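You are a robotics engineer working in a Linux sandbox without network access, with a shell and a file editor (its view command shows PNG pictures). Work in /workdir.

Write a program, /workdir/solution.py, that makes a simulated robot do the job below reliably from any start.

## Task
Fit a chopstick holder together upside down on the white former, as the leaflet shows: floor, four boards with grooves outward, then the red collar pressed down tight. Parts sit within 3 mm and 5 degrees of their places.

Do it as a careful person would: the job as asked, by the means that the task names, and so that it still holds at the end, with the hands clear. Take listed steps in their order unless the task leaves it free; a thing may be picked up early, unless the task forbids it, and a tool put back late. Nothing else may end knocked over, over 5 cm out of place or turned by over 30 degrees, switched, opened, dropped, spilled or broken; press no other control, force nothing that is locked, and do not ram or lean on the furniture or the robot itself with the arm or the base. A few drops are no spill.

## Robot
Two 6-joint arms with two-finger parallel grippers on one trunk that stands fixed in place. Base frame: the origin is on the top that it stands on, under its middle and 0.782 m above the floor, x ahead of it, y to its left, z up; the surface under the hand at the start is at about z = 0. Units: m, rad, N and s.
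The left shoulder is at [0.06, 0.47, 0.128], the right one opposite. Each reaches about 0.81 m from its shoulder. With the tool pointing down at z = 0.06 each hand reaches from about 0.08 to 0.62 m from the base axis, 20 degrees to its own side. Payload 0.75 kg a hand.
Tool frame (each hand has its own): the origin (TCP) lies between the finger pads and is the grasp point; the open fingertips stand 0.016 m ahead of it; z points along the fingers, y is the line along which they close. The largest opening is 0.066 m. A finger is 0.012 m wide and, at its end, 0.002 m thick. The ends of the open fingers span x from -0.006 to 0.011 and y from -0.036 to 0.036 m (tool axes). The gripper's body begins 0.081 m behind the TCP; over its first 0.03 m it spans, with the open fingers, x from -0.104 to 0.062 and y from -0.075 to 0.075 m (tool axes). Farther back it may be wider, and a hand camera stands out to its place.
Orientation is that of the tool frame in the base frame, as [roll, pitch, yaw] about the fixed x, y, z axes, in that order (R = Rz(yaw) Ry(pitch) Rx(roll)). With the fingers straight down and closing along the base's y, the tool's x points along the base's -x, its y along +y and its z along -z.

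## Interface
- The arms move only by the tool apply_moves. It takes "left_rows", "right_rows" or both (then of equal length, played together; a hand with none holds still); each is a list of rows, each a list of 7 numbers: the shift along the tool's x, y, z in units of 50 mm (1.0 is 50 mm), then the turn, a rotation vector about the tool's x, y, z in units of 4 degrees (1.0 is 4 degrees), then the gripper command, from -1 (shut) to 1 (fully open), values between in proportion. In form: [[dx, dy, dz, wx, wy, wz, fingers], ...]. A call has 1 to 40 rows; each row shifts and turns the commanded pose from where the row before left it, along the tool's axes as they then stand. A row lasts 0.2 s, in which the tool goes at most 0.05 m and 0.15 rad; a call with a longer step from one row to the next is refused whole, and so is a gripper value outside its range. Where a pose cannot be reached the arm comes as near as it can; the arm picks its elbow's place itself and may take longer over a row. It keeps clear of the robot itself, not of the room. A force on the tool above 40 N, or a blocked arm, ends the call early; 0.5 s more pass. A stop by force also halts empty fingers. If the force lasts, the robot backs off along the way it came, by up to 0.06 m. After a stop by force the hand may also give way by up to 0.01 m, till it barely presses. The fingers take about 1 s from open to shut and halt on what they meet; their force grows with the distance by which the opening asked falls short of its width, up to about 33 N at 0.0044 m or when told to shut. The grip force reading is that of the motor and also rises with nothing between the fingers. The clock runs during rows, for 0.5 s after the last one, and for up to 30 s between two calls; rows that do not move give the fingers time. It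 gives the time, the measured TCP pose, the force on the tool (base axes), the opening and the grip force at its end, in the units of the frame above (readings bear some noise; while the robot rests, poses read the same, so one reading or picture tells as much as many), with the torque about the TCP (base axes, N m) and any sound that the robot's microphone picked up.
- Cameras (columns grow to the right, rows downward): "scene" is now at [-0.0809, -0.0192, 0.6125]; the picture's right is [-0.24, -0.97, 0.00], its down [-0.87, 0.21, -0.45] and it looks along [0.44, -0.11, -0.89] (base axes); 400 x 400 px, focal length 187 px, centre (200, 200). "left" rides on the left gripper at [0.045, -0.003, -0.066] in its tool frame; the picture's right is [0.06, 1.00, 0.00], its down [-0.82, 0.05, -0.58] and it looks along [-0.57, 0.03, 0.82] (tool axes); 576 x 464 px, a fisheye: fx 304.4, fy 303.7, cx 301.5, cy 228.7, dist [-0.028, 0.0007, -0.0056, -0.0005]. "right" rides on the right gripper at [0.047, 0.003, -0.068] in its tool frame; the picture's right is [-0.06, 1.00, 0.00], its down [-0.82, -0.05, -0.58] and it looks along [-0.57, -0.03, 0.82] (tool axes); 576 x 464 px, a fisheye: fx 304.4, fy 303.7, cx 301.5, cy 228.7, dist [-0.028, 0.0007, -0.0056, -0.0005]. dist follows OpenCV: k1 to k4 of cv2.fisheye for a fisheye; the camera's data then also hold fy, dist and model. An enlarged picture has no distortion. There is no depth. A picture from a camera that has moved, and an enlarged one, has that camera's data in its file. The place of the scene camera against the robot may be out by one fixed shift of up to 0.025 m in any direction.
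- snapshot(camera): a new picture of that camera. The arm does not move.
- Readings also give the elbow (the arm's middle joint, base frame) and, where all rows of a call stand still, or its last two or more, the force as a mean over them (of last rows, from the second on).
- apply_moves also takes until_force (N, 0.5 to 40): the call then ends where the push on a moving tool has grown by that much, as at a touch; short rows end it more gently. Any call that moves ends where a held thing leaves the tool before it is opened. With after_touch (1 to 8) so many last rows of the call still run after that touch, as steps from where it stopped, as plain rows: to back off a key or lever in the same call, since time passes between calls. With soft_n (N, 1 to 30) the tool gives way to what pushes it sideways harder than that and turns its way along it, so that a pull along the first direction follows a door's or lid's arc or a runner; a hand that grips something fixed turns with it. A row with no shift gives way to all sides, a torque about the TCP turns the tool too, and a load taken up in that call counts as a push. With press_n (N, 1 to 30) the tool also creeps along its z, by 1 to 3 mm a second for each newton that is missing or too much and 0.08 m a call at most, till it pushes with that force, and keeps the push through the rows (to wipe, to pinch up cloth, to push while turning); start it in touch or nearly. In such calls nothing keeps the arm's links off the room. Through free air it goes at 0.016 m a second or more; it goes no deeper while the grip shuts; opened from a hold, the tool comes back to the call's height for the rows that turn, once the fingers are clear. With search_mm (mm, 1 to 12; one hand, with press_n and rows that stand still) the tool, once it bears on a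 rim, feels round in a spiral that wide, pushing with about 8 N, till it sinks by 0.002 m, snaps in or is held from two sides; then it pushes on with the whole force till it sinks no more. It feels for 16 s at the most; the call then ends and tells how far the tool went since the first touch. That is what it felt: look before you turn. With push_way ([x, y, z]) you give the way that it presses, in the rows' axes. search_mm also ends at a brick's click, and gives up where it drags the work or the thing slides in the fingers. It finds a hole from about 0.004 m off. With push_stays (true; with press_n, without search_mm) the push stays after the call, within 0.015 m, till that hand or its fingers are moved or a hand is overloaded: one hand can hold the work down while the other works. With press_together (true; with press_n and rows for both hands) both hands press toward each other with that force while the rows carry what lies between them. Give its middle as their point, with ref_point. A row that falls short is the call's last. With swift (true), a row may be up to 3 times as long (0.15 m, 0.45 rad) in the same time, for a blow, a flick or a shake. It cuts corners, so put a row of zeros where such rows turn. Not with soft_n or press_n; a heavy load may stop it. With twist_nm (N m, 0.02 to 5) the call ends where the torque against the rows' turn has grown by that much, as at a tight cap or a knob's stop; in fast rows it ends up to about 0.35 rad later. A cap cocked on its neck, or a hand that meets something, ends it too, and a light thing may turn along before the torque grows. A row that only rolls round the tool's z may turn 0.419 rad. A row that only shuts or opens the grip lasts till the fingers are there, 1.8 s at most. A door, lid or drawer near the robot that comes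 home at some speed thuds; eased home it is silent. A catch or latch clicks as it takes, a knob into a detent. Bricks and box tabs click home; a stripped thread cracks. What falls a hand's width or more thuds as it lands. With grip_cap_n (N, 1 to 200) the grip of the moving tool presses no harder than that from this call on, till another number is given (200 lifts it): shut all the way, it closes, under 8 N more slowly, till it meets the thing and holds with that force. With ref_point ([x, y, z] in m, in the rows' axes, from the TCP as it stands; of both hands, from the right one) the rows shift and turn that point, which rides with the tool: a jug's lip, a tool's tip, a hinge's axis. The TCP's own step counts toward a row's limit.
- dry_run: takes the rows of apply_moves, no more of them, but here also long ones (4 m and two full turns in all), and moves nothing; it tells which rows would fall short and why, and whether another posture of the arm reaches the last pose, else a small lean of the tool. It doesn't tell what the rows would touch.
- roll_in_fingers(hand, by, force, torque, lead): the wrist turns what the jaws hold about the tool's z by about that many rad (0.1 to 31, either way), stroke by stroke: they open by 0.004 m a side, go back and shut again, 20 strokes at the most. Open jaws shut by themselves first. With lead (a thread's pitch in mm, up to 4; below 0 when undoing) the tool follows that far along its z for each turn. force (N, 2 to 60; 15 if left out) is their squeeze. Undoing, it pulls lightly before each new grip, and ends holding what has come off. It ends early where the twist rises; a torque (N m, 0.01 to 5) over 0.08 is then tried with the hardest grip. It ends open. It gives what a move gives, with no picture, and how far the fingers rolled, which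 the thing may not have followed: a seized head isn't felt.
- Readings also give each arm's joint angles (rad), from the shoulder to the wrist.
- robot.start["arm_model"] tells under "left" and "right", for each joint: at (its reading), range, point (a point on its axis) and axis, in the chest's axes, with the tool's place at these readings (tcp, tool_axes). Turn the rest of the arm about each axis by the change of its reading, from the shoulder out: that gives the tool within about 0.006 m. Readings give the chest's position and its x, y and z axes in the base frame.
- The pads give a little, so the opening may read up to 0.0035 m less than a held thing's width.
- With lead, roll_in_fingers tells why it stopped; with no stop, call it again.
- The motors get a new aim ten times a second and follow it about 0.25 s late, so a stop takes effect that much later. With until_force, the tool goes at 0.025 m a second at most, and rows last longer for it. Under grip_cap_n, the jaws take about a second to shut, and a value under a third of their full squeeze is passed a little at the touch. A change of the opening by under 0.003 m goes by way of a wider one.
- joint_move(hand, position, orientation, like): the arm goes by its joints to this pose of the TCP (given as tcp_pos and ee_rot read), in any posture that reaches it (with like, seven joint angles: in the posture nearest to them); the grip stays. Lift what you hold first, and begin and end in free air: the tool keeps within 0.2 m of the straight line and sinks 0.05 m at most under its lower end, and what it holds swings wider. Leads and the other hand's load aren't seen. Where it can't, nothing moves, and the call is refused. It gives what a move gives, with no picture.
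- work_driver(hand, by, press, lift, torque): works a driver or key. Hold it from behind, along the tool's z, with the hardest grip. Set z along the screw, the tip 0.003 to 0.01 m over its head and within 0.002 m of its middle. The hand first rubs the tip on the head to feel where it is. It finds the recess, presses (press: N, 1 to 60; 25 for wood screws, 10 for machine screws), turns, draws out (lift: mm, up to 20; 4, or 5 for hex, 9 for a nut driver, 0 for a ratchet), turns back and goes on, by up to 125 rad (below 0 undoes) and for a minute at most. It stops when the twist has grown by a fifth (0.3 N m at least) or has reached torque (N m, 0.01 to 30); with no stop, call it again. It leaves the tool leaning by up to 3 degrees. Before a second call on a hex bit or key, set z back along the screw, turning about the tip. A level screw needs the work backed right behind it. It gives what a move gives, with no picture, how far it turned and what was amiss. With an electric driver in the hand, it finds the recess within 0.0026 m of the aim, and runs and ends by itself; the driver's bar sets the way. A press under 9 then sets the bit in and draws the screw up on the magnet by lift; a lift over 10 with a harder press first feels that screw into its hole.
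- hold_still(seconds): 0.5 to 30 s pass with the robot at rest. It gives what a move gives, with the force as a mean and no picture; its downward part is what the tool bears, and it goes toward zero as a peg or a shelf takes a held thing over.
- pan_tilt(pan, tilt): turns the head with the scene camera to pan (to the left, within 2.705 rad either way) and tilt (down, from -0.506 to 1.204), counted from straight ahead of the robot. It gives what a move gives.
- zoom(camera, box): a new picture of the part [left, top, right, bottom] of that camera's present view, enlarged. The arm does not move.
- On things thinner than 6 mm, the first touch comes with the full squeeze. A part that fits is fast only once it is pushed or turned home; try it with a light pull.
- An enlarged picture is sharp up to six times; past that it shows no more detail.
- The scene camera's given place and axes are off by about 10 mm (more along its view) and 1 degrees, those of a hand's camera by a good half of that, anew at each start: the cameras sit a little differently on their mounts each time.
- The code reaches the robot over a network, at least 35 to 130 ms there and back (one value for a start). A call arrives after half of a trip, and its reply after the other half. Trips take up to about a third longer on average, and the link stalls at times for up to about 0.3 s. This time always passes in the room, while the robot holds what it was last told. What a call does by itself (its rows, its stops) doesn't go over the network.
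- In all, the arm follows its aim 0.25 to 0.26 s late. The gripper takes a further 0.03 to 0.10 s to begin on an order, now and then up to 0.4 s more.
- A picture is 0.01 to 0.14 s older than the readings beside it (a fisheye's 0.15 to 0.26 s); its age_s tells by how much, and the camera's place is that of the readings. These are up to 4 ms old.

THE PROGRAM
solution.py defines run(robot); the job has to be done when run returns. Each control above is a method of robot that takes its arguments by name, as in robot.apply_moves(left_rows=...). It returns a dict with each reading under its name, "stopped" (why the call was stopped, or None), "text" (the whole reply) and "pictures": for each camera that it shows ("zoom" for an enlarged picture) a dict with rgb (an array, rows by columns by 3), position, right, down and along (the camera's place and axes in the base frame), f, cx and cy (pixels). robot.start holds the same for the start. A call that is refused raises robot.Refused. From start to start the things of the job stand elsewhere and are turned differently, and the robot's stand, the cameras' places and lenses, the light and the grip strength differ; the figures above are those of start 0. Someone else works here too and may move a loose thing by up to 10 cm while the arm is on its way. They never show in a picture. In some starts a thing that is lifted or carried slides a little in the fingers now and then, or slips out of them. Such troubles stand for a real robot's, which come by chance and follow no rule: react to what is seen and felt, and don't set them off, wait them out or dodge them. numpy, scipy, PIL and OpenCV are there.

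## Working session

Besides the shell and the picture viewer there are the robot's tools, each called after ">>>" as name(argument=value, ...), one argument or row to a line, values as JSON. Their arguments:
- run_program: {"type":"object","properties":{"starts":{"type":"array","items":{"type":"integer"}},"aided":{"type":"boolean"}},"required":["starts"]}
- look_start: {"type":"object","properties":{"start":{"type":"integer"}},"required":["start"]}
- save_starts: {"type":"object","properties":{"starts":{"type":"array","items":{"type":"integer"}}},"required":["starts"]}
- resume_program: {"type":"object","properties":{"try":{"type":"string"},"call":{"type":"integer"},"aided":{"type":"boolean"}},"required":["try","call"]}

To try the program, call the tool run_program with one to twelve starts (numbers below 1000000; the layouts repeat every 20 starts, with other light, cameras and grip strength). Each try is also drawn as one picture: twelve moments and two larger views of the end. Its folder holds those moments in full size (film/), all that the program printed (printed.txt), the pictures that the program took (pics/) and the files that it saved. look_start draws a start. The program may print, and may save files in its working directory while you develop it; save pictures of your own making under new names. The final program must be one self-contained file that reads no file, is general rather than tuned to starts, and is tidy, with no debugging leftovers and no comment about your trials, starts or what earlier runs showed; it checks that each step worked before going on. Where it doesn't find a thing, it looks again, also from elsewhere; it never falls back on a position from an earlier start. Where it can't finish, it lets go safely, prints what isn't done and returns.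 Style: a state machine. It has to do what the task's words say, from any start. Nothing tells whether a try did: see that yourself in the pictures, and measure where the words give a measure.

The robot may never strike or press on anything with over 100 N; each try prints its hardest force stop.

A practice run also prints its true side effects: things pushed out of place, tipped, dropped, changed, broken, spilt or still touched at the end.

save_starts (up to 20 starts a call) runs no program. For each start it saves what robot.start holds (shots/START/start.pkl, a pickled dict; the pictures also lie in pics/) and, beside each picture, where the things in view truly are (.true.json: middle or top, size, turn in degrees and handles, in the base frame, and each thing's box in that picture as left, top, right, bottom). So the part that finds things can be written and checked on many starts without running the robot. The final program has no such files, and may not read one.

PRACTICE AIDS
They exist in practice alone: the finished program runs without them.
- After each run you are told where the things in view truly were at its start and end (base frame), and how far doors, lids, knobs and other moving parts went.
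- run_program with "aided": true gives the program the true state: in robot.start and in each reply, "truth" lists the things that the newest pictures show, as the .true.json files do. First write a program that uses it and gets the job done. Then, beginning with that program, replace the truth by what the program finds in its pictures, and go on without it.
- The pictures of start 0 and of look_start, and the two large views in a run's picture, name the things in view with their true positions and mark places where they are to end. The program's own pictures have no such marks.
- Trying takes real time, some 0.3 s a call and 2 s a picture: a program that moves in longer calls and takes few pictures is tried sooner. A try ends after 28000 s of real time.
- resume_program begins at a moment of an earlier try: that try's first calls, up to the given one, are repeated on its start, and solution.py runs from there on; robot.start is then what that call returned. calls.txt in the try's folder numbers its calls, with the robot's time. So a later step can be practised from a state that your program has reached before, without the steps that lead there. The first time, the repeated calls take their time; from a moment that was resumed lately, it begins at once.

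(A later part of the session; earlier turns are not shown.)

```bash
cd /workdir && cat src/10_math.py src/30_vision.py
```

```text
"""Fits a chopstick holder together on its former: floor, four boards, collar.

Things are found by fitting edge models to enlarged pictures. Both arms are first calibrated on the
former. The right hand puts every part in its place; the left hand passes it the boards that it
cannot reach. Class Job is the state machine.
"""
from dataclasses import dataclass
from enum import Enum, auto
from functools import cache
from itertools import islice

import cv2
import numpy as np
from scipy.spatial import ConvexHull
from scipy.spatial.transform import Rotation

MM = 1e-3
DEG = np.pi / 180
HANDS = ("left", "right")
inv = np.linalg.inv
norm = np.linalg.norm


# ---------------------------------------------------------------- poses (4 x 4 matrices)

def pose(rotation=None, position=(0, 0, 0)):
    T = np.eye(4)
    if rotation is not None:
        T[:3, :3] = rotation
    T[:3, 3] = position
    return T


def shift(x=0.0, y=0.0, z=0.0):
    return pose(position=(x, y, z))


def turn(axis, angle):
    i, j = {"x": (1, 2), "y": (2, 0), "z": (0, 1)}[axis]
    T = np.eye(4)
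    T[i, i] = T[j, j] = np.cos(angle)
    T[j, i] = np.sin(angle)
    T[i, j] = -T[j, i]
    return T


def from_twist(v):
    return pose(cv2.Rodrigues(np.array(v[3:], float))[0], v[:3])


def to_twist(T):
    return np.r_[T[:3, 3], Rotation.from_matrix(T[:3, :3]).as_rotvec()]


def apply(T, points):
    return np.asarray(points) @ T[:3, :3].T + T[:3, 3]


def yaw_of(T):
    return np.arctan2(T[1, 0] - T[0, 1], T[0, 0] + T[1, 1])


def tilt_of(T):
    return np.arccos(np.clip(T[2, 2], -1, 1))


def wrap(angle, period=2 * np.pi):
    return (angle + period / 2) % period - period / 2


def apart(A, B):
    return norm(A[:3, 3] - B[:3, 3])


def alike(A, B):
    return apart(A, B) < 8 * MM and norm(to_twist(inv(A) @ B)[3:]) < 8 * DEG


def spread(mm, degrees):
    """Standard deviations of a pose along and about its own axes."""
    return np.r_[np.ones(3) * mm * MM, np.ones(3) * degrees * DEG]


# ---------------------------------------------------------------- fitting edge models to pictures

def half_spaces(corners):
    return np.unique(np.round(ConvexHull(corners).equations, 8), axis=0)


class Shape:
    """A thing's edges and dark lines as sample points, and its volume as convex pieces."""

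    def __init__(self, edges, lines=(), pieces=(), spacing=2 * MM):
        points, ways, dark, owner = [], [], [], []
        for k, (a, b) in enumerate(np.array(list(edges) + list(lines), float)):
            count = max(1, round(norm(b - a) / spacing))
            for s in (np.arange(count) + 0.5) / count:
                points.append(a + s * (b - a))
                ways.append((b - a) / count)
                dark.append(k >= len(edges))
                owner.append(k)
        self.points, self.ways = np.array(points), np.array(ways)
        self.dark, self.owner = np.array(dark), np.array(owner)
        self.pieces = [np.array(p, float) for p in pieces]
        self.planes = [half_spaces(p) for p in self.pieces]
        self.middle = (self.points.min(0) + self.points.max(0)) / 2

    def hides(self, points, eye, margin=-0.2 * MM):
        """Which of the points (in this shape's frame) the shape covers, seen from the eye."""
        hidden = np.zeros(len(points), bool)
        for planes in self.planes:
            a = points @ planes[:, :3].T + planes[:, 3] - margin
            b = planes[:, :3] @ eye + planes[:, 3] - margin
            t = a / np.where(a == b, 1e-12, a - b)
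            enter = np.where((a > 0) & (b <= 0), t, 0).max(1)
            leave = np.where((a <= 0) & (b > 0), t, 1).min(1)
            hidden |= ~((a > 0) & (b > 0)).any(1) & (enter < leave)
        return hidden

    def distance(self, points):
        """About how near the nearest of the points (in this shape's frame) comes; below 0 inside."""
        return min((points @ planes[:, :3].T + planes[:, 3]).max(1).min() for planes in self.planes)

    def gap(self, T, others):
        """The room between this shape, at this pose, and the nearest of the (shape, pose) pairs."""
        return min(min(self.distance(apply(inv(T) @ P, other.points)),
                       other.distance(apply(inv(P) @ T, self.points))) for other, P in others)


class Fit:
    """Where a shape was found: its pose, the share of its edges that match, and the pose's weight."""

    def __init__(self, view, in_camera, support, information):
        self.view, self.in_camera = view, in_camera
        self.support, self.information = support, information

    @property
    def pose(self):
        return self.view.pose @ self.in_camera


def best(fits):
    return max(fits, key=lambda fit: fit.support)


class View:
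    """A pinhole picture with the camera's pose."""

    BINS = 8

    def __init__(self, picture, camera_pose, camera="scene", joints=None):
        self.camera, self.joints = camera, joints
        self.rgb = np.asarray(picture["rgb"], np.uint8)
        self.f = picture["f"]
        self.centre = np.array([picture["cx"], picture["cy"]]) - 0.5
        self.pose = camera_pose
        self.size = np.array(self.rgb.shape[1::-1])
        self.masked = np.zeros(self.rgb.shape[:2], np.uint8)
        self.smooth = cv2.GaussianBlur(self.rgb.astype(np.float32), (0, 0), 1.0)
        self._edges = None
        self._maps = {}

    def pixels(self, in_camera):
        return in_camera[..., :2] / np.maximum(in_camera[..., 2:], 1e-3) * self.f + self.centre

    def project(self, points):
        return self.pixels(apply(inv(self.pose), points))

    def on_level(self, pixels, z):
        """The points at height z that the pixels show."""
        pixels = np.atleast_2d(pixels)
        rays = np.c_[(pixels - self.centre) / self.f, np.ones(len(pixels))] @ self.pose[:3, :3].T
        return self.pose[:3, 3] + rays * (z - self.pose[2, 3]) / np.minimum(rays[:, 2:], -1e-3)

    def mask(self, corners, margin=5):
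        """Leave out the part of the picture that a convex body covers."""
        hull = cv2.convexHull(np.clip(self.project(corners), -3e4, 3e4).astype(np.int32))
        cv2.fillConvexPoly(self.masked, hull, 1)
        cv2.polylines(self.masked, [hull], True, 1, 2 * margin)
        self._edges, self._maps = None, {}

    def free(self, pixels):
        inside = ((pixels > 4) & (pixels < self.size - 5)).all(-1)
        u = np.clip(pixels, 0, self.size - 1).astype(int)
        return inside & (self.masked[u[..., 1], u[..., 0]] == 0)

    def colours(self, points):
        u = np.clip(self.project(points).round(), 0, self.size - 1).astype(int)
        return self.smooth[u[:, 1], u[:, 0]] + 1

    def edge_maps(self, reach):
        """For each edge direction, how strong an edge lies within reach of a pixel (half size)."""
        if self._edges is None:
            tone = np.log(self.smooth + 30)
            gx, gy = cv2.Sobel(tone, -1, 1, 0), cv2.Sobel(tone, -1, 0, 1)
            xx, yy, xy = (cv2.GaussianBlur(cv2.transform(a, np.ones((1, 3))), (0, 0), 1.0)[::2, ::2]
                          for a in (gx * gx, gy * gy, gx * gy))
            power = np.hypot(xx - yy, 2 * xy)
            angle = 0.5 * np.arctan2(2 * xy, xx - yy)
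            strength = power / (0.7 * cv2.dilate(power, np.ones((3, 3))) + 0.3 * power
                                + max(8 * np.median(power), 0.01))
            self._edges = []
            for k in range(self.BINS):
                off = np.abs(wrap(angle - k * np.pi / self.BINS, np.pi))
                layer = (strength * np.clip((26 * DEG - off) / (12 * DEG), 0, 1)).astype(np.float32)
                layer[self.masked[::2, ::2] > 0] = 0.2
                layer[[0, -1]] = layer[:, [0, -1]] = 0.2
                self._edges.append(layer)
        if reach not in self._maps:
            width = 2 * int(reach / 4) + 1
            self._maps[reach] = np.array([
                cv2.GaussianBlur(cv2.dilate(layer, np.ones((width, width))), (0, 0), reach / 4)
                for layer in self._edges])
        return self._maps[reach]

    def normals(self, T, points, ways):
        u = self.pixels(apply(T, points))
        along = self.pixels(apply(T, points + ways)) - u
        length = np.maximum(norm(along, axis=1), 1e-6)
        return u, np.c_[-along[:, 1], along[:, 0]] / length[:, None], length

    def jacobian(self, T, points, normals):
        """How far each point moves across its edge, in pixels, for a twist of the shape."""
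        c = apply(T, points)
        g = np.c_[normals, -(normals * c[:, :2]).sum(1) / c[:, 2]] * self.f / c[:, 2:] @ T[:3, :3]
        return np.c_[g, np.cross(points, g)]

    def visible(self, shape, T, others, most, anywhere=False):
        """Indices of about evenly spaced sample points that the camera can see."""
        eye = inv(T)[:3, 3]
        u, _, length = self.normals(T, shape.points, shape.ways)
        index = np.flatnonzero(self.free(u) | anywhere)
        index = index[~shape.hides(shape.points[index], eye)]
        for other, other_pose in others:
            M = inv(other_pose) @ self.pose @ T
            index = index[~other.hides(apply(M, shape.points[index]), apply(M, eye), 0.0)]
        run = np.cumsum(length[index])
        if len(index) == 0:
            return index
        marks = np.linspace(0, run[-1], int(min(most, run[-1] / 4)) + 2)[1:-1]
        return index[np.unique(np.searchsorted(run, marks))]

    def search(self, shape, T, sigma, pivot, others):
        """Random search, coarse to fine, for the poses whose edges lie best on the picture's."""
        index = self.visible(shape, T, others, 130)
        if len(index) < 12:
            return []
        rng = np.random.default_rng(0)
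        T = T @ shift(*pivot)
        points, ways = shape.points[index] - pivot, shape.ways[index]
        J = self.jacobian(T, points, self.normals(T, points, ways)[1]) * sigma
        gain, axes = np.linalg.eigh(J.T @ J / len(J))
        gain = np.maximum(gain, 0)
        both = np.r_[points, points + ways].T.astype(np.float32)

        def score(x, reach):
            R = T[:3, :3] @ Rotation.from_rotvec(x[:, 3:] * sigma[3:]).as_matrix()
            c = (R.reshape(-1, 3).astype(np.float32) @ both).reshape(len(x), 3, -1)
            c += apply(T, x[:, :3] * sigma[:3])[:, :, None].astype(np.float32)
            p = c[:, :2] * (np.float32(self.f / 2) / np.maximum(c[:, 2:], np.float32(1e-3)))
            u, along = p[..., :len(points)], p[..., len(points):] - p[..., :len(points)]
            k = np.rint(np.arctan2(along[:, 0], -along[:, 1]) * (self.BINS / np.pi)).astype(np.int32)
            maps = self.edge_maps(reach)
            col = np.clip(u[:, 0] + np.float32(self.centre[0] / 2 + 0.5), 0, maps.shape[2] - 1)
            row = np.clip(u[:, 1] + np.float32(self.centre[1] / 2 + 0.5), 0, maps.shape[1] - 1)
            hits = maps[k % self.BINS, row.astype(np.int32), col.astype(np.int32)]
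            return hits.mean(1) - 0.003 * (x ** 2).sum(1)

        reaches = [r for r in (24, 16, 10) if r < 0.6 * np.sqrt(gain.sum())] + [6, 6, 4, 3, 2]
        count = int(np.clip(40 * np.prod(np.sqrt(1 + 6 * gain / reaches[0] ** 2)), 600, 8000))
        x = rng.normal(size=(count, 6))
        x[0] = 0
        merit = score(x, reaches[0])
        for reach, keep in zip(reaches, np.geomspace(60, 6, len(reaches)).astype(int)):
            x = x[np.argsort(-merit)[:keep]]
            for size in (0.3, 0.15):
                steps = rng.normal(size=(keep, 24, 6)) / np.sqrt(4 + gain / (size * reach) ** 2) @ axes.T
                steps[:, 0] = 0
                tried = x[:, None] + steps
                merits = score(tried.reshape(-1, 6), reach).reshape(keep, -1)
                x, merit = tried[np.arange(keep), merits.argmax(1)], merits.max(1)
        return [T @ from_twist(v * sigma) @ shift(*-pivot) for v in x[np.argsort(-merit)[:3]]]

    def edge_offsets(self, u, normals, dark, reach):
        """The distance from each pixel, across its edge, to the likeliest edge, and its contrast."""
        k = np.arange(-reach - 4, reach + 5, dtype=np.float32)
        along = np.c_[normals[:, 1], -normals[:, 0]]
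        profile = 0
        for side in (-3, -1.5, 0, 1.5, 3):
            grid = ((u + side * along)[:, None] + normals[:, None] * k[:, None]).astype(np.float32)
            profile = profile + cv2.remap(self.smooth, grid, None, cv2.INTER_LINEAR,
                                          borderMode=cv2.BORDER_REPLICATE) / 5
        grey = profile.mean(2)
        step = norm(profile[:, 4:-2] - profile[:, 2:-4], axis=2)
        dip = np.maximum((grey[:, 6:] + grey[:, :-6]) / 2 - grey[:, 3:-3], 0)
        g = np.where(dark[:, None], 1.5 * dip, step)
        a, b, c = g[:, :-2], g[:, 1:-1], g[:, 2:]
        contrast = b / (grey[:, 4:-4] + 30)
        liking = contrast / (contrast + 0.06) * np.exp(-0.5 * (k[4:-4] / reach / 0.7) ** 2)
        liking = liking * ((b >= a) & (b >= c))
        best = np.arange(len(u)), liking.argmax(1)
        a, b, c = a[best], b[best], c[best]
        offsets = k[4:-4][best[1]] + np.clip((a - c) / np.minimum(2 * (a - 2 * b + c), -1e-6), -1, 1)
        return offsets, contrast[best] * (liking[best] > 0)

    def refine(self, shape, T, expected, sigma, pivot, others):
        """Robust least squares on sub-pixel edges."""
        to_pivot = np.eye(6)
        to_pivot[:3, 3:] = np.cross(pivot, np.eye(3))
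        prior = to_pivot / sigma[:, None]
        for reach, scale in ((5, 2.0), (4, 1.4), (3, 1.0), (3, 0.8), (3, 0.8)):
            index = self.visible(shape, T, others, 400)
            if len(index) < 12:
                return Fit(self, T, 0.0, np.zeros((6, 6)))
            points = shape.points[index]
            u, normals, _ = self.normals(T, points, shape.ways[index])
            offsets, contrast = self.edge_offsets(u, normals, shape.dark[index], reach)
            trust = np.clip(contrast / 0.025 - 0.4, 0, 1)
            J = self.jacobian(T, points, normals)
            away = to_twist(shift(*-pivot) @ inv(expected) @ T @ shift(*pivot)) / sigma
            step = np.zeros(6)
            for _ in range(4):
                weight = trust / (1 + ((offsets - J @ step) / scale) ** 2) ** 2
                information = J.T @ (J * weight[:, None]) / 2
                step = np.linalg.solve(information + prior.T @ prior,
                                       J.T @ (weight * offsets) / 2 - prior.T @ away)
            T = T @ from_twist(step)
        support = np.mean(trust * np.exp(-0.5 * (offsets - J @ step) ** 2))
        return Fit(self, T, support, information)

    def find(self, shape, expected, sigma, others=(), pivot=None):
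        """Fit the shape near its expected pose; others are (shape, pose) that may cover it."""
        pivot = shape.middle if pivot is None else np.array(pivot, float)
        expected = inv(self.pose) @ expected
        starts = self.search(shape, expected, sigma, pivot, others) + [expected]
        return best(self.refine(shape, T, expected, sigma, pivot, others) for T in starts)

    def shows_lines(self, shape, T, others=()):
        """Whether the shape's dark lines are where this pose has them."""
        T = inv(self.pose) @ T
        index = self.visible(shape, T, others, 400)
        index = index[shape.dark[index]]
        if len(index) == 0:
            return False
        u, normals, _ = self.normals(T, shape.points[index], shape.ways[index])
        offsets, contrast = self.edge_offsets(u, normals, shape.dark[index], 3)
        return np.mean((contrast > 0.08) & (np.abs(offsets) < 2)) > 0.5

    def scan(self, shape, resting, yaws, count=4, step=5 * MM):
        """Likely poses of a shape that rests anywhere in the picture, at any of these yaws."""
        found = []
        tile = self.size[0] / 3
        for corner in np.ndindex(3, 3):
            level = apply(resting, shape.middle)
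            middle = self.on_level((np.array(corner) + 0.5) * tile, level[2])[0]
            pitch = step * self.f / norm(middle - self.pose[:3, 3])
            if pitch < 1.5:
                continue
            grid = np.mgrid[0:tile:pitch, 0:tile:pitch].reshape(2, -1).T + np.array(corner) * tile
            spots = self.on_level(grid, level[2])
            moves = ((spots - middle) @ self.pose[:3, :3]).astype(np.float32)
            maps = self.edge_maps(min((4, 6, 10, 16, 24), key=lambda reach: abs(reach - 1.4 * pitch)))
            for yaw in yaws:
                turned = turn("z", yaw) @ shift(*-level) @ resting
                T = inv(self.pose) @ shift(*middle) @ turned
                index = self.visible(shape, T, (), 70, anywhere=True)
                u, normals, _ = self.normals(T, shape.points[index], shape.ways[index])
                if len(index) < 12 or np.linalg.eigvalsh(np.cov(u.T))[0] < (1.3 * pitch) ** 2:
                    continue
                k = np.rint(np.arctan2(normals[:, 1], normals[:, 0]) * self.BINS / np.pi).astype(int)
                u = self.pixels(apply(T, shape.points[index]).astype(np.float32) + moves[:, None])
                u = np.clip(u / 2 + 0.5, 0, maps.shape[1] - 1).astype(np.int32)
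                merit = maps[k % self.BINS, u[..., 1], u[..., 0]].sum(1) / max(len(index), 30)
                found += [(merit[i], spots[i], shift(*spots[i]) @ turned) for i in np.argsort(-merit)[:12]]
        kept = []
        for _, spot, T in sorted(found, key=lambda entry: -entry[0]):
            if len(kept) < count and all(norm(spot - other) > 25 * MM for other, _ in kept):
                kept.append((spot, T))
        return [T for _, T in kept]
```

```bash
cd /workdir && cat src/40_shapes.py src/50_arm.py
```

```text
# ---------------------------------------------------------------- the things, in their own frames

TRAY_TOP = 9 * MM
PEDESTAL_TOP = 25 * MM
PLATE_TOP = 14 * MM
FORMER_TOP = 114 * MM
COLLAR_HEIGHT = 18 * MM
BOARD_THICKNESS = 5.5 * MM
TAPER = 6 / 118
FINGERTIP = np.array([3.4, 0, 16]) * MM
WIDEST = 66 * MM


def square(half, z):
    return np.array([[half, half, z], [-half, half, z], [-half, -half, z], [half, -half, z]]) * MM


def ring(corners):
    return list(zip(corners, np.roll(corners, -1, axis=0)))


def frame_walls(section):
    """The four mitred walls of a square frame with this cross section (half width, z)."""
    wall = np.array([[r, side * r, z] for r, z in section for side in (-1, 1)]) * MM
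    return [apply(turn("z", k * np.pi / 2), wall) for k in range(4)]


def circle(radius, z):
    angles = np.arange(12) * np.pi / 6
    return np.c_[radius * np.cos(angles), radius * np.sin(angles), np.full(12, z)] * MM


def block(xs, ys, zs):
    return np.array([[x, y, z] for x in xs for y in ys for z in zs]) * MM


def solid(pieces):
    """A shape that is only kept clear of, never looked for."""
    edges = [piece[[face[k - 1], face[k]]] for piece in pieces for face in ConvexHull(piece).simplices
             for k in range(3)]
    return Shape(edges, pieces=pieces, spacing=10 * MM)


def former_shape():
    foot, top, plate = square(29.55, 14), square(24.45, 114), square(64.7, 13.3)
    edges = ring(plate) + ring(square(46.25, 24)) + ring(square(39.15, 24))
    edges += ring(top) + list(zip(foot, top)) + ring(circle(2.3, 119))
    pieces = [np.r_[foot, top], np.r_[square(64.7, 0), plate]]
    return Shape(edges, pieces=pieces + frame_walls([(35.6, 14), (46.25, 14), (46.25, 24), (39.15, 24)]))


def floor_shape():
    bottom, top = square(23.9, 0), square(23.9, 5)
    return Shape(ring(top) + ring(bottom) + ring(circle(4.2, 5)), pieces=[np.r_[bottom, top]])


def board_shape(half):
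    """A side board standing on its wide end: z up, grooves toward +x; half is that end's, in mm."""
    def width(z):
        return half - TAPER * z

    def face(side, outline):
        return np.c_[np.full(len(outline), side * BOARD_THICKNESS / 2), np.array(outline) * MM]

    def mirrored(outline):
        return [(-y, z) for y, z in reversed(outline)]

    right = [(half, 0), (width(118), 118), (16.05, 118), (13.15, 109)]
    front, back = (face(side, right + mirrored(right)) for side in (1, -1))
    edges = ring(front)[:-1] + ring(back)[:-1] + list(zip(front, back))[1:-1]
    grooves = [face(1, [(width(z) - 1, z), (1 - width(z), z)]) for z in (22.5, 38.7, 75.3, 91.5)]
    body = [(half, 0), (width(109), 109)]
    leg = [(width(109), 109), (width(118), 118), (16.05, 118), (13.15, 109), (16, 90)]
    pieces = [np.r_[face(1, p), face(-1, p)] for p in (body + mirrored(body), leg, mirrored(leg))]
    return Shape(edges, grooves, pieces)


def collar_shape():
    section = [(44.45, 18), (33.85, 18), (32.4, 16.5), (32.4, 1.5), (33.85, 0), (44.45, 0)]
    edges = [edge for r, z in section for edge in ring(square(r, z))]
    pieces = frame_walls(section)
    for side in (1, -1):
        top, bottom = (np.array([[44.5, 10.8, z], [74.3, 10.8, z], [74.3, -10.8, z], [44.5, -10.8, z]])
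                       * (side, 1, 1) * MM for z in (16.9, 1.2))
        edges += ring(top)[:3] + ring(bottom)[:3]
        pieces.append(np.r_[top, bottom])
    return Shape(edges, pieces=pieces)


def finger_shape(opening):
    """Both fingers in the tool frame, with the outline that their own camera sees."""
    edges, pieces = [], []
    for side in (1, -1):
        corners = np.array([[8.4, 0.07, 16], [-1.6, 0.07, 16], [-14.0, 3.44, -19], [8.4, 1.58, 16],
                            [14.2, 15.1, -14], [-1.6, 1.6, 16], [-24, 6, -47], [-24, 25, -47],
                            [21, 4, -47], [21, 30, -47]]) * MM
        corners[:, 1] = side * (corners[:, 1] + opening / 2)
        edges += [corners[[0, 1]], corners[[1, 2]], corners[[3, 4]]]
        pieces.append(corners)
    return Shape(edges, pieces=pieces, spacing=0.7 * MM)


@cache
def hand_shape(opening):
    """The whole gripper in the tool frame: fingers, their roots, rail, camera blocks and wrist."""
    half = opening / 2 / MM
    pieces = [block((-24, 21), (side * (half + 4), side * (half + 36)), (-81, -47)) for side in (1, -1)]
    pieces += [block((-34, 34), (-104, 104), (-115, -78)), block((-106, -60), (-26, 26), (-128, -80)),
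               block((30, 63), (-20, 20), (-112, -73)), block((-45, 45), (-45, 45), (-230, -115))]
    return solid(finger_shape(opening).pieces + pieces)


FORMER = former_shape()
FLOOR = floor_shape()
NARROW = board_shape(29.5)
WIDE = board_shape(35.0)
COLLAR = collar_shape()
RACK = solid([block((-11, 11), (-42, 42), (0, 18))])
TRUNK = solid([block((-30, 30), (-30, 30), (0, 600))])
HAND = hand_shape(WIDEST)


# ---------------------------------------------------------------- the arms

DOWN = pose(np.diag([-1.0, 1.0, -1.0]))
CLEAR_HEIGHT = 0.15


class Trouble(Exception):
    """A step did not work out."""


class Linkage:
    """One arm's geometry: waist, shoulder, elbow and a roll-pitch-roll wrist."""

    LOWEST = np.array([-3.0, -1.55, 0.2, -2.2, 0.25, -3.0])
    HIGHEST = np.array([3.0, 1.41, 2.8, 2.2, 2.18, 3.0])

    def __init__(self, model, chest):
        points = np.array(model["point"])
        self.shoulder = points[1] + chest
        self.upper = norm(points[3] - points[1])
        self.fore = norm(points[5] - points[3])
        self.hand = norm(model["tcp"] - points[5])

    def frames(self, q):
        """Elbow, wrist and tool poses."""
        elbow = shift(*self.shoulder) @ turn("z", q[0]) @ turn("y", q[1]) @ shift(z=self.upper)
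        wrist = elbow @ turn("y", q[2]) @ shift(z=self.fore) @ turn("z", q[3])
        return elbow, wrist, wrist @ turn("y", q[4]) @ turn("z", q[5]) @ shift(z=self.hand)

    def forward(self, q):
        return self.frames(q)[2]

    def joints(self, T):
        w = T[:3, 3] - self.hand * T[:3, 2] - self.shoulder
        waist = np.arctan2(w[1], w[0])
        bend = (w @ w - self.upper ** 2 - self.fore ** 2) / (2 * self.upper * self.fore)
        elbow = np.arccos(np.clip(bend, -1, np.cos(self.LOWEST[2])))
        shoulder = np.arctan2(np.hypot(w[0], w[1]), w[2]) - np.arctan2(
            self.fore * np.sin(elbow), self.upper + self.fore * np.cos(elbow))
        M = (turn("z", waist) @ turn("y", shoulder + elbow)).T @ T
        return np.array([waist, shoulder, elbow, np.arctan2(M[1, 2], M[0, 2]),
                         np.arccos(np.clip(M[2, 2], -1, 1)), np.arctan2(M[2, 1], -M[2, 0])])

    def allows(self, q):
        return ((q > self.LOWEST + 0.04) & (q < self.HIGHEST - 0.04)).all()

    def gravity(self, q):
        """Roughly, the torques (N m) that the arm's own weight puts on its joints."""
        elbow, wrist, tool = self.frames(q)
        hand = apply(tool, (-0.015, 0, -0.11))
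        e, w = elbow[:3, 3], wrist[:3, 3]
        at_wrist = 7 * (hand - w)
        at_elbow = at_wrist + 11 * (w - e)
        at_shoulder = at_elbow + 19 * (e - self.shoulder)
        levers = np.array([at_shoulder, at_elbow, at_wrist, at_wrist, at_wrist])
        axes = np.array([elbow[:3, 1], elbow[:3, 1], wrist[:3, 2], wrist[:3, 1], tool[:3, 2]])
        return np.r_[0, levers[:, 0] * axes[:, 1] - levers[:, 1] * axes[:, 0]]


class Calibration:
    """Joint offsets, sag, camera mounts and the former's pose, from sightings of it and of the fingers."""

    PARTS = {"left": slice(0, 18), "right": slice(18, 36), "scene": slice(36, 42), "former": slice(42, 48)}

    def __init__(self, linkages, mounts, scene):
        self.linkages, self.mounts = linkages, dict(mounts, scene=scene)
        arm = np.r_[np.array([1, 1, 1, 3, 3, 5]) * DEG, np.array([0.01, 1, 1, 8, 8, 8]) * 1e-3,
                    spread([4, 4, 9], 0.8)]
        self.sigma = np.r_[arm, arm, spread(18, 1.2), spread([100, 100, 0.7], [0.1, 0.1, 20])]
        self.x = np.zeros(48)
        self.first_former = np.eye(4)
        self.sightings = []

    def joint_error(self, hand, q):
        x = self.x[self.PARTS[hand]]
        return x[:6] + x[6:12] * self.linkages[hand].gravity(q)

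    def tool(self, hand, q):
        return self.linkages[hand].forward(q + self.joint_error(hand, q))

    def mount(self, camera):
        return self.mounts[camera] @ from_twist(self.x[self.PARTS[camera]][-6:])

    def camera(self, camera, q):
        return self.mount(camera) if camera == "scene" else self.tool(camera, q) @ self.mount(camera)

    @property
    def former(self):
        return self.first_former @ from_twist(self.x[self.PARTS["former"]])

    def set_former(self, T):
        """Begin anew with a former that stands about there."""
        self.first_former = T
        self.x[self.PARTS["former"]] = 0
        self.sightings = [s for s in self.sightings if s["thing"] != "former"]

    def add(self, thing, fit):
        slack = spread(0.15, 0.15) if thing == "fingers" else spread(0.25, 0.1)
        covariance = inv(fit.information + np.diag(spread(50, 20) ** -2)) + np.diag(slack ** 2)
        self.sightings.append({"thing": thing, "camera": fit.view.camera, "q": fit.view.joints, "at": None,
                               "seen": fit.in_camera, "weight": np.linalg.cholesky(inv(covariance)).T})
        self.solve()

    def miss(self, s):
        if s["thing"] == "fingers":
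            expected = inv(self.mount(s["camera"]))
        else:
            expected = inv(self.camera(s["camera"], s["q"])) @ self.former
        return s["weight"] @ to_twist(inv(s["seen"]) @ expected)

    def linearise(self, s):
        s["at"], s["miss"], s["slope"] = self.x.copy(), self.miss(s), np.zeros((6, len(self.x)))
        for i in np.r_[self.PARTS[s["camera"]], self.PARTS["former"]]:
            self.x[i] += 1e-6
            s["slope"][:, i] = (self.miss(s) - s["miss"]) / 1e-6
            self.x[i] -= 1e-6

    def solve(self):
        for _ in range(8):
            normal, pull = np.diag(self.sigma ** -2), -self.x / self.sigma ** 2
            for s in self.sightings:
                fresh = s["at"] is None
                if fresh or np.abs(self.x - s["at"]).max() > 0.004:
                    self.linearise(s)
                miss = s["miss"] + s["slope"] @ (self.x - s["at"])
                weight = 1.0 if fresh else 1 / (1 + miss @ miss / 36)
                normal += weight * s["slope"].T @ s["slope"]
                pull -= weight * s["slope"].T @ miss
            self.x += np.linalg.solve(normal, pull)


class Arm:
    """Moves one hand to true poses, making up for joint offsets and friction."""

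    def __init__(self, rig, name, linkage):
        self.rig, self.name, self.linkage = rig, name, linkage
        self.aim, self.aim_known = self.read_pose(), False
        self.fingers = WIDEST
        self.load = None
        self.lag_up = np.array([2.0, 3.0, 0.5, 3.0, 3.0, 3.5]) * 1e-3
        self.lag_down = np.array([-2.0, -18.0, -14.0, -4.5, -6.0, -3.5]) * 1e-3

    def reading(self, key):
        return self.rig.state[f"{self.name}_{key}"]

    def read_pose(self):
        return pose(Rotation.from_euler("xyz", self.reading("ee_rot")).as_matrix(), self.reading("tcp_pos"))

    @property
    def joints(self):
        return self.linkage.joints(self.read_pose())

    @property
    def pose(self):
        return self.rig.calibration.tool(self.name, self.joints)

    @property
    def opening(self):
        return self.reading("opening")

    @property
    def load_pose(self):
        return self.pose @ self.load.in_hand

    def joints_for(self, T):
        """The joint readings at which the tool truly has this pose."""
        q = self.linkage.joints(T)
        error = self.rig.calibration.joint_error
        return q - error(self.name, q - error(self.name, q))

    def reaches(self, *poses):
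        return all(self.linkage.allows(self.joints_for(T)) for T in poses)

    def line(self, A, B, step):
        """Poses along the straight way, rolled in the direction that the wrist has room for."""
        M = inv(A) @ B
        roll = yaw_of(M)
        swing = to_twist(M @ turn("z", -roll))[3:]
        ways = []
        for roll in (roll, roll - np.sign(roll) * 2 * np.pi):
            count = int(max(norm(M[:3, 3]) / step, (norm(swing) + abs(roll)) / 0.12)) + 1
            poses = [A @ from_twist(s * np.r_[M[:3, 3], swing]) @ turn("z", s * roll)
                     for s in np.arange(count + 1) / count]
            ways.append(poses[1:])
            if np.abs(np.diff([wrap(self.joints_for(T)) for T in poses], axis=0)).max() < 2:
                return ways[-1]
        return ways[0]

    def take_aim(self):
        """Command the pose that the arm has, so that it is known where the rows begin."""
        self.aim, self.aim_known = self.read_pose(), True
        self.rig.state = self.rig.robot.joint_move(
            hand=self.name, position=self.reading("tcp_pos"), orientation=self.reading("ee_rot"),
            like=self.reading("joint angles"))

    def send(self, aims, rest=1, **options):
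        """Play commanded poses as rows; a stop is trouble."""
        if not self.aim_known:
            self.take_aim()
        rows, fingers = [], float(np.clip(2 * self.fingers / WIDEST - 1, -1, 1))
        for aim in aims:
            v = to_twist(inv(self.aim) @ aim)
            count = int(max(norm(v[:3]) / 0.048, norm(v[3:]) / 0.145)) + 1
            for left in range(count, 0, -1):
                v = to_twist(inv(self.aim) @ aim) / left
                self.aim = self.aim @ from_twist(v)
                rows.append(np.r_[v[:3] / 0.05, v[3:] / (4 * DEG), fingers].tolist())
        rows += [[0.0] * 6 + [fingers]] * rest
        for first in range(0, len(rows), 40):
            reply = self.rig.robot.apply_moves(**{f"{self.name}_rows": rows[first:first + 40]}, **options)
            self.rig.state = reply
            if reply["stopped"] or "out of reach" in reply["text"]:
                self.aim, self.aim_known = self.read_pose(), "commanded pose is now" in reply["text"]
                raise Trouble(reply["stopped"] or f"the {self.name} arm fell short")

    def move(self, *goals, step=25 * MM, rest=1, **options):
        """Go through the poses in straight lines, each joint's command leading it by its friction."""
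        q, here, aims = self.joints, self.pose, []
        lead = np.clip(self.linkage.joints(self.aim) - q, self.lag_down, self.lag_up)
        for goal in goals:
            for T in self.line(here, goal, step):
                wanted = np.clip(self.joints_for(T), Linkage.LOWEST, Linkage.HIGHEST)
                lead = np.clip(lead + 3 * wrap(wanted - q), self.lag_down, self.lag_up)
                aims.append(self.linkage.forward(wanted + lead))
                q = wanted
            here = goal
        self.send(aims, rest, **options)
        surprise = np.clip(wrap(q - self.joints), -0.008, 0.008)
        for lag in (self.lag_up, self.lag_down):
            lag += 0.2 * surprise * (lead == lag)
        self.lag_up = np.maximum(self.lag_up, self.lag_down + 0.002)

    def off(self, goal, points):
        """The largest miss of these tool points: sideways, or half the one in height."""
        miss = apply(self.pose, points) - apply(goal, points)
        return max(norm(miss[:, :2], axis=1).max(), np.abs(miss[:, 2]).max() / 2)

    def settle(self, goal, points=(FINGERTIP,), within=0.7 * MM, tries=10):
        """Nudge the joints till these tool points are where the goal has them."""
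        wanted = self.joints_for(goal)
        for tried in range(tries):
            if self.off(goal, points) < within * (1 + tried / tries):
                return
            q = self.joints
            lead = np.clip(self.linkage.joints(self.aim) - q, self.lag_down - 0.012, self.lag_up + 0.012)
            lead = np.clip(lead + wrap(wanted - q) * (2, 4, 3, 0.5, 0.5, 0.5),
                           np.minimum(lead, self.lag_down + 0.002), np.maximum(lead, self.lag_up - 0.002))
            self.send([self.linkage.forward(wanted + lead)])

    def grip(self, opening):
        self.fingers = opening
        self.send([], rest=3)

    def raised(self, T):
        """The pose, lifted till the hand and its load pass over everything on the bench."""
        points = np.concatenate(HAND.pieces)
        if self.load:
            points = np.r_[points, apply(self.load.in_hand, self.load.shape.points)]
        return shift(z=max(0, CLEAR_HEIGHT - apply(T, points)[:, 2].min())) @ T

    def travel(self, goal):
        """Straight up, across at a safe height, straight down."""
        start = self.raised(self.pose)
        self.move(start, *map(self.raised, self.line(start, self.raised(goal), 0.04)), goal, step=0.042)
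        if self.off(goal, [FINGERTIP]) > 0.02:
            raise Trouble(f"the {self.name} hand did not get there")

    def rise(self, height, step=10 * MM):
        self.move(shift(z=height) @ self.pose, step=step)

    def holding(self, T):
        """The tool's pose that gives the load this one."""
        return T @ inv(self.load.in_hand)

    def carry(self, *poses, **options):
        self.move(*map(self.holding, poses), **options)

    def bring(self, T, points):
        """Carry the load to a pose nearby, with care for these points of it."""
        self.carry(T, step=8 * MM)
        self.settle(self.holding(T), apply(self.load.in_hand, points), 0.6 * MM)


class Rig:
    """The robot: its arms, its cameras and what is known of their errors."""

    def __init__(self, robot):
        self.robot, self.state = robot, robot.start
        self.lenses = robot.start["pictures"]
        chest = np.array(robot.start["chest position"])
        linkages = {hand: Linkage(robot.start["arm_model"][hand], chest) for hand in HANDS}
        self.arms = {hand: Arm(self, hand, linkages[hand]) for hand in HANDS}
        mounts = {hand: inv(self.arms[hand].read_pose()) @ self.stated_pose(self.lenses[hand]) for hand in HANDS}
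        self.calibration = Calibration(linkages, mounts, self.stated_pose(self.lenses["scene"]))

    @staticmethod
    def stated_pose(picture):
        u, _, v = np.linalg.svd(np.c_[picture["right"], picture["down"], picture["along"]])
        return pose(u @ v, picture["position"])

    def box(self, camera, in_camera, margin):
        """The square of the camera's whole view that holds the points and a margin (rad) round them."""
        lens = self.lenses[camera]
        side = np.maximum(norm(in_camera[:, :2], axis=1, keepdims=True), 1e-9)
        angle = np.minimum(np.arctan2(side, in_camera[:, 2:]), 1.2)
        radius = angle if lens.get("model") == "fisheye" else np.tan(angle)
        size = np.array(lens["rgb"].shape[1::-1])
        u = np.clip(in_camera[:, :2] / side * radius * lens["f"] + (lens["cx"], lens["cy"]), 0, size)
        half = np.clip(np.ptp(u, axis=0).max() / 2 + margin * lens["f"], size[0] / 12, 0.4 * size[1])
        middle = np.clip((u.min(0) + u.max(0)) / 2, half, size - half)
        return np.r_[middle - half, middle + half].round().tolist()

    def look(self, camera, points, margin=0.06):
        """An enlarged picture of these points, with the camera's true pose."""
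        arm = self.arms.get(camera)
        expected = self.calibration.camera(camera, arm and arm.joints)
        box = self.box(camera, apply(inv(expected), np.atleast_2d(points)), margin)
        picture = self.robot.zoom(camera=camera, box=box)["pictures"]["zoom"]
        q = arm and arm.linkage.joints(self.stated_pose(picture) @ inv(self.calibration.mounts[camera]))
        return View(picture, self.calibration.camera(camera, q), camera, q)

    def tool_in(self, view):
        """The pose of the hand that took the picture."""
        return view.pose @ inv(self.calibration.mount(view.camera))

    def mask_fingers(self, view):
        for piece in finger_shape(self.arms[view.camera].opening).pieces:
            view.mask(apply(self.tool_in(view), piece))
        return view

    def learn(self, thing, fit):
        self.calibration.add(thing, fit)
        fit.view.pose = self.calibration.camera(fit.view.camera, fit.view.joints)
```

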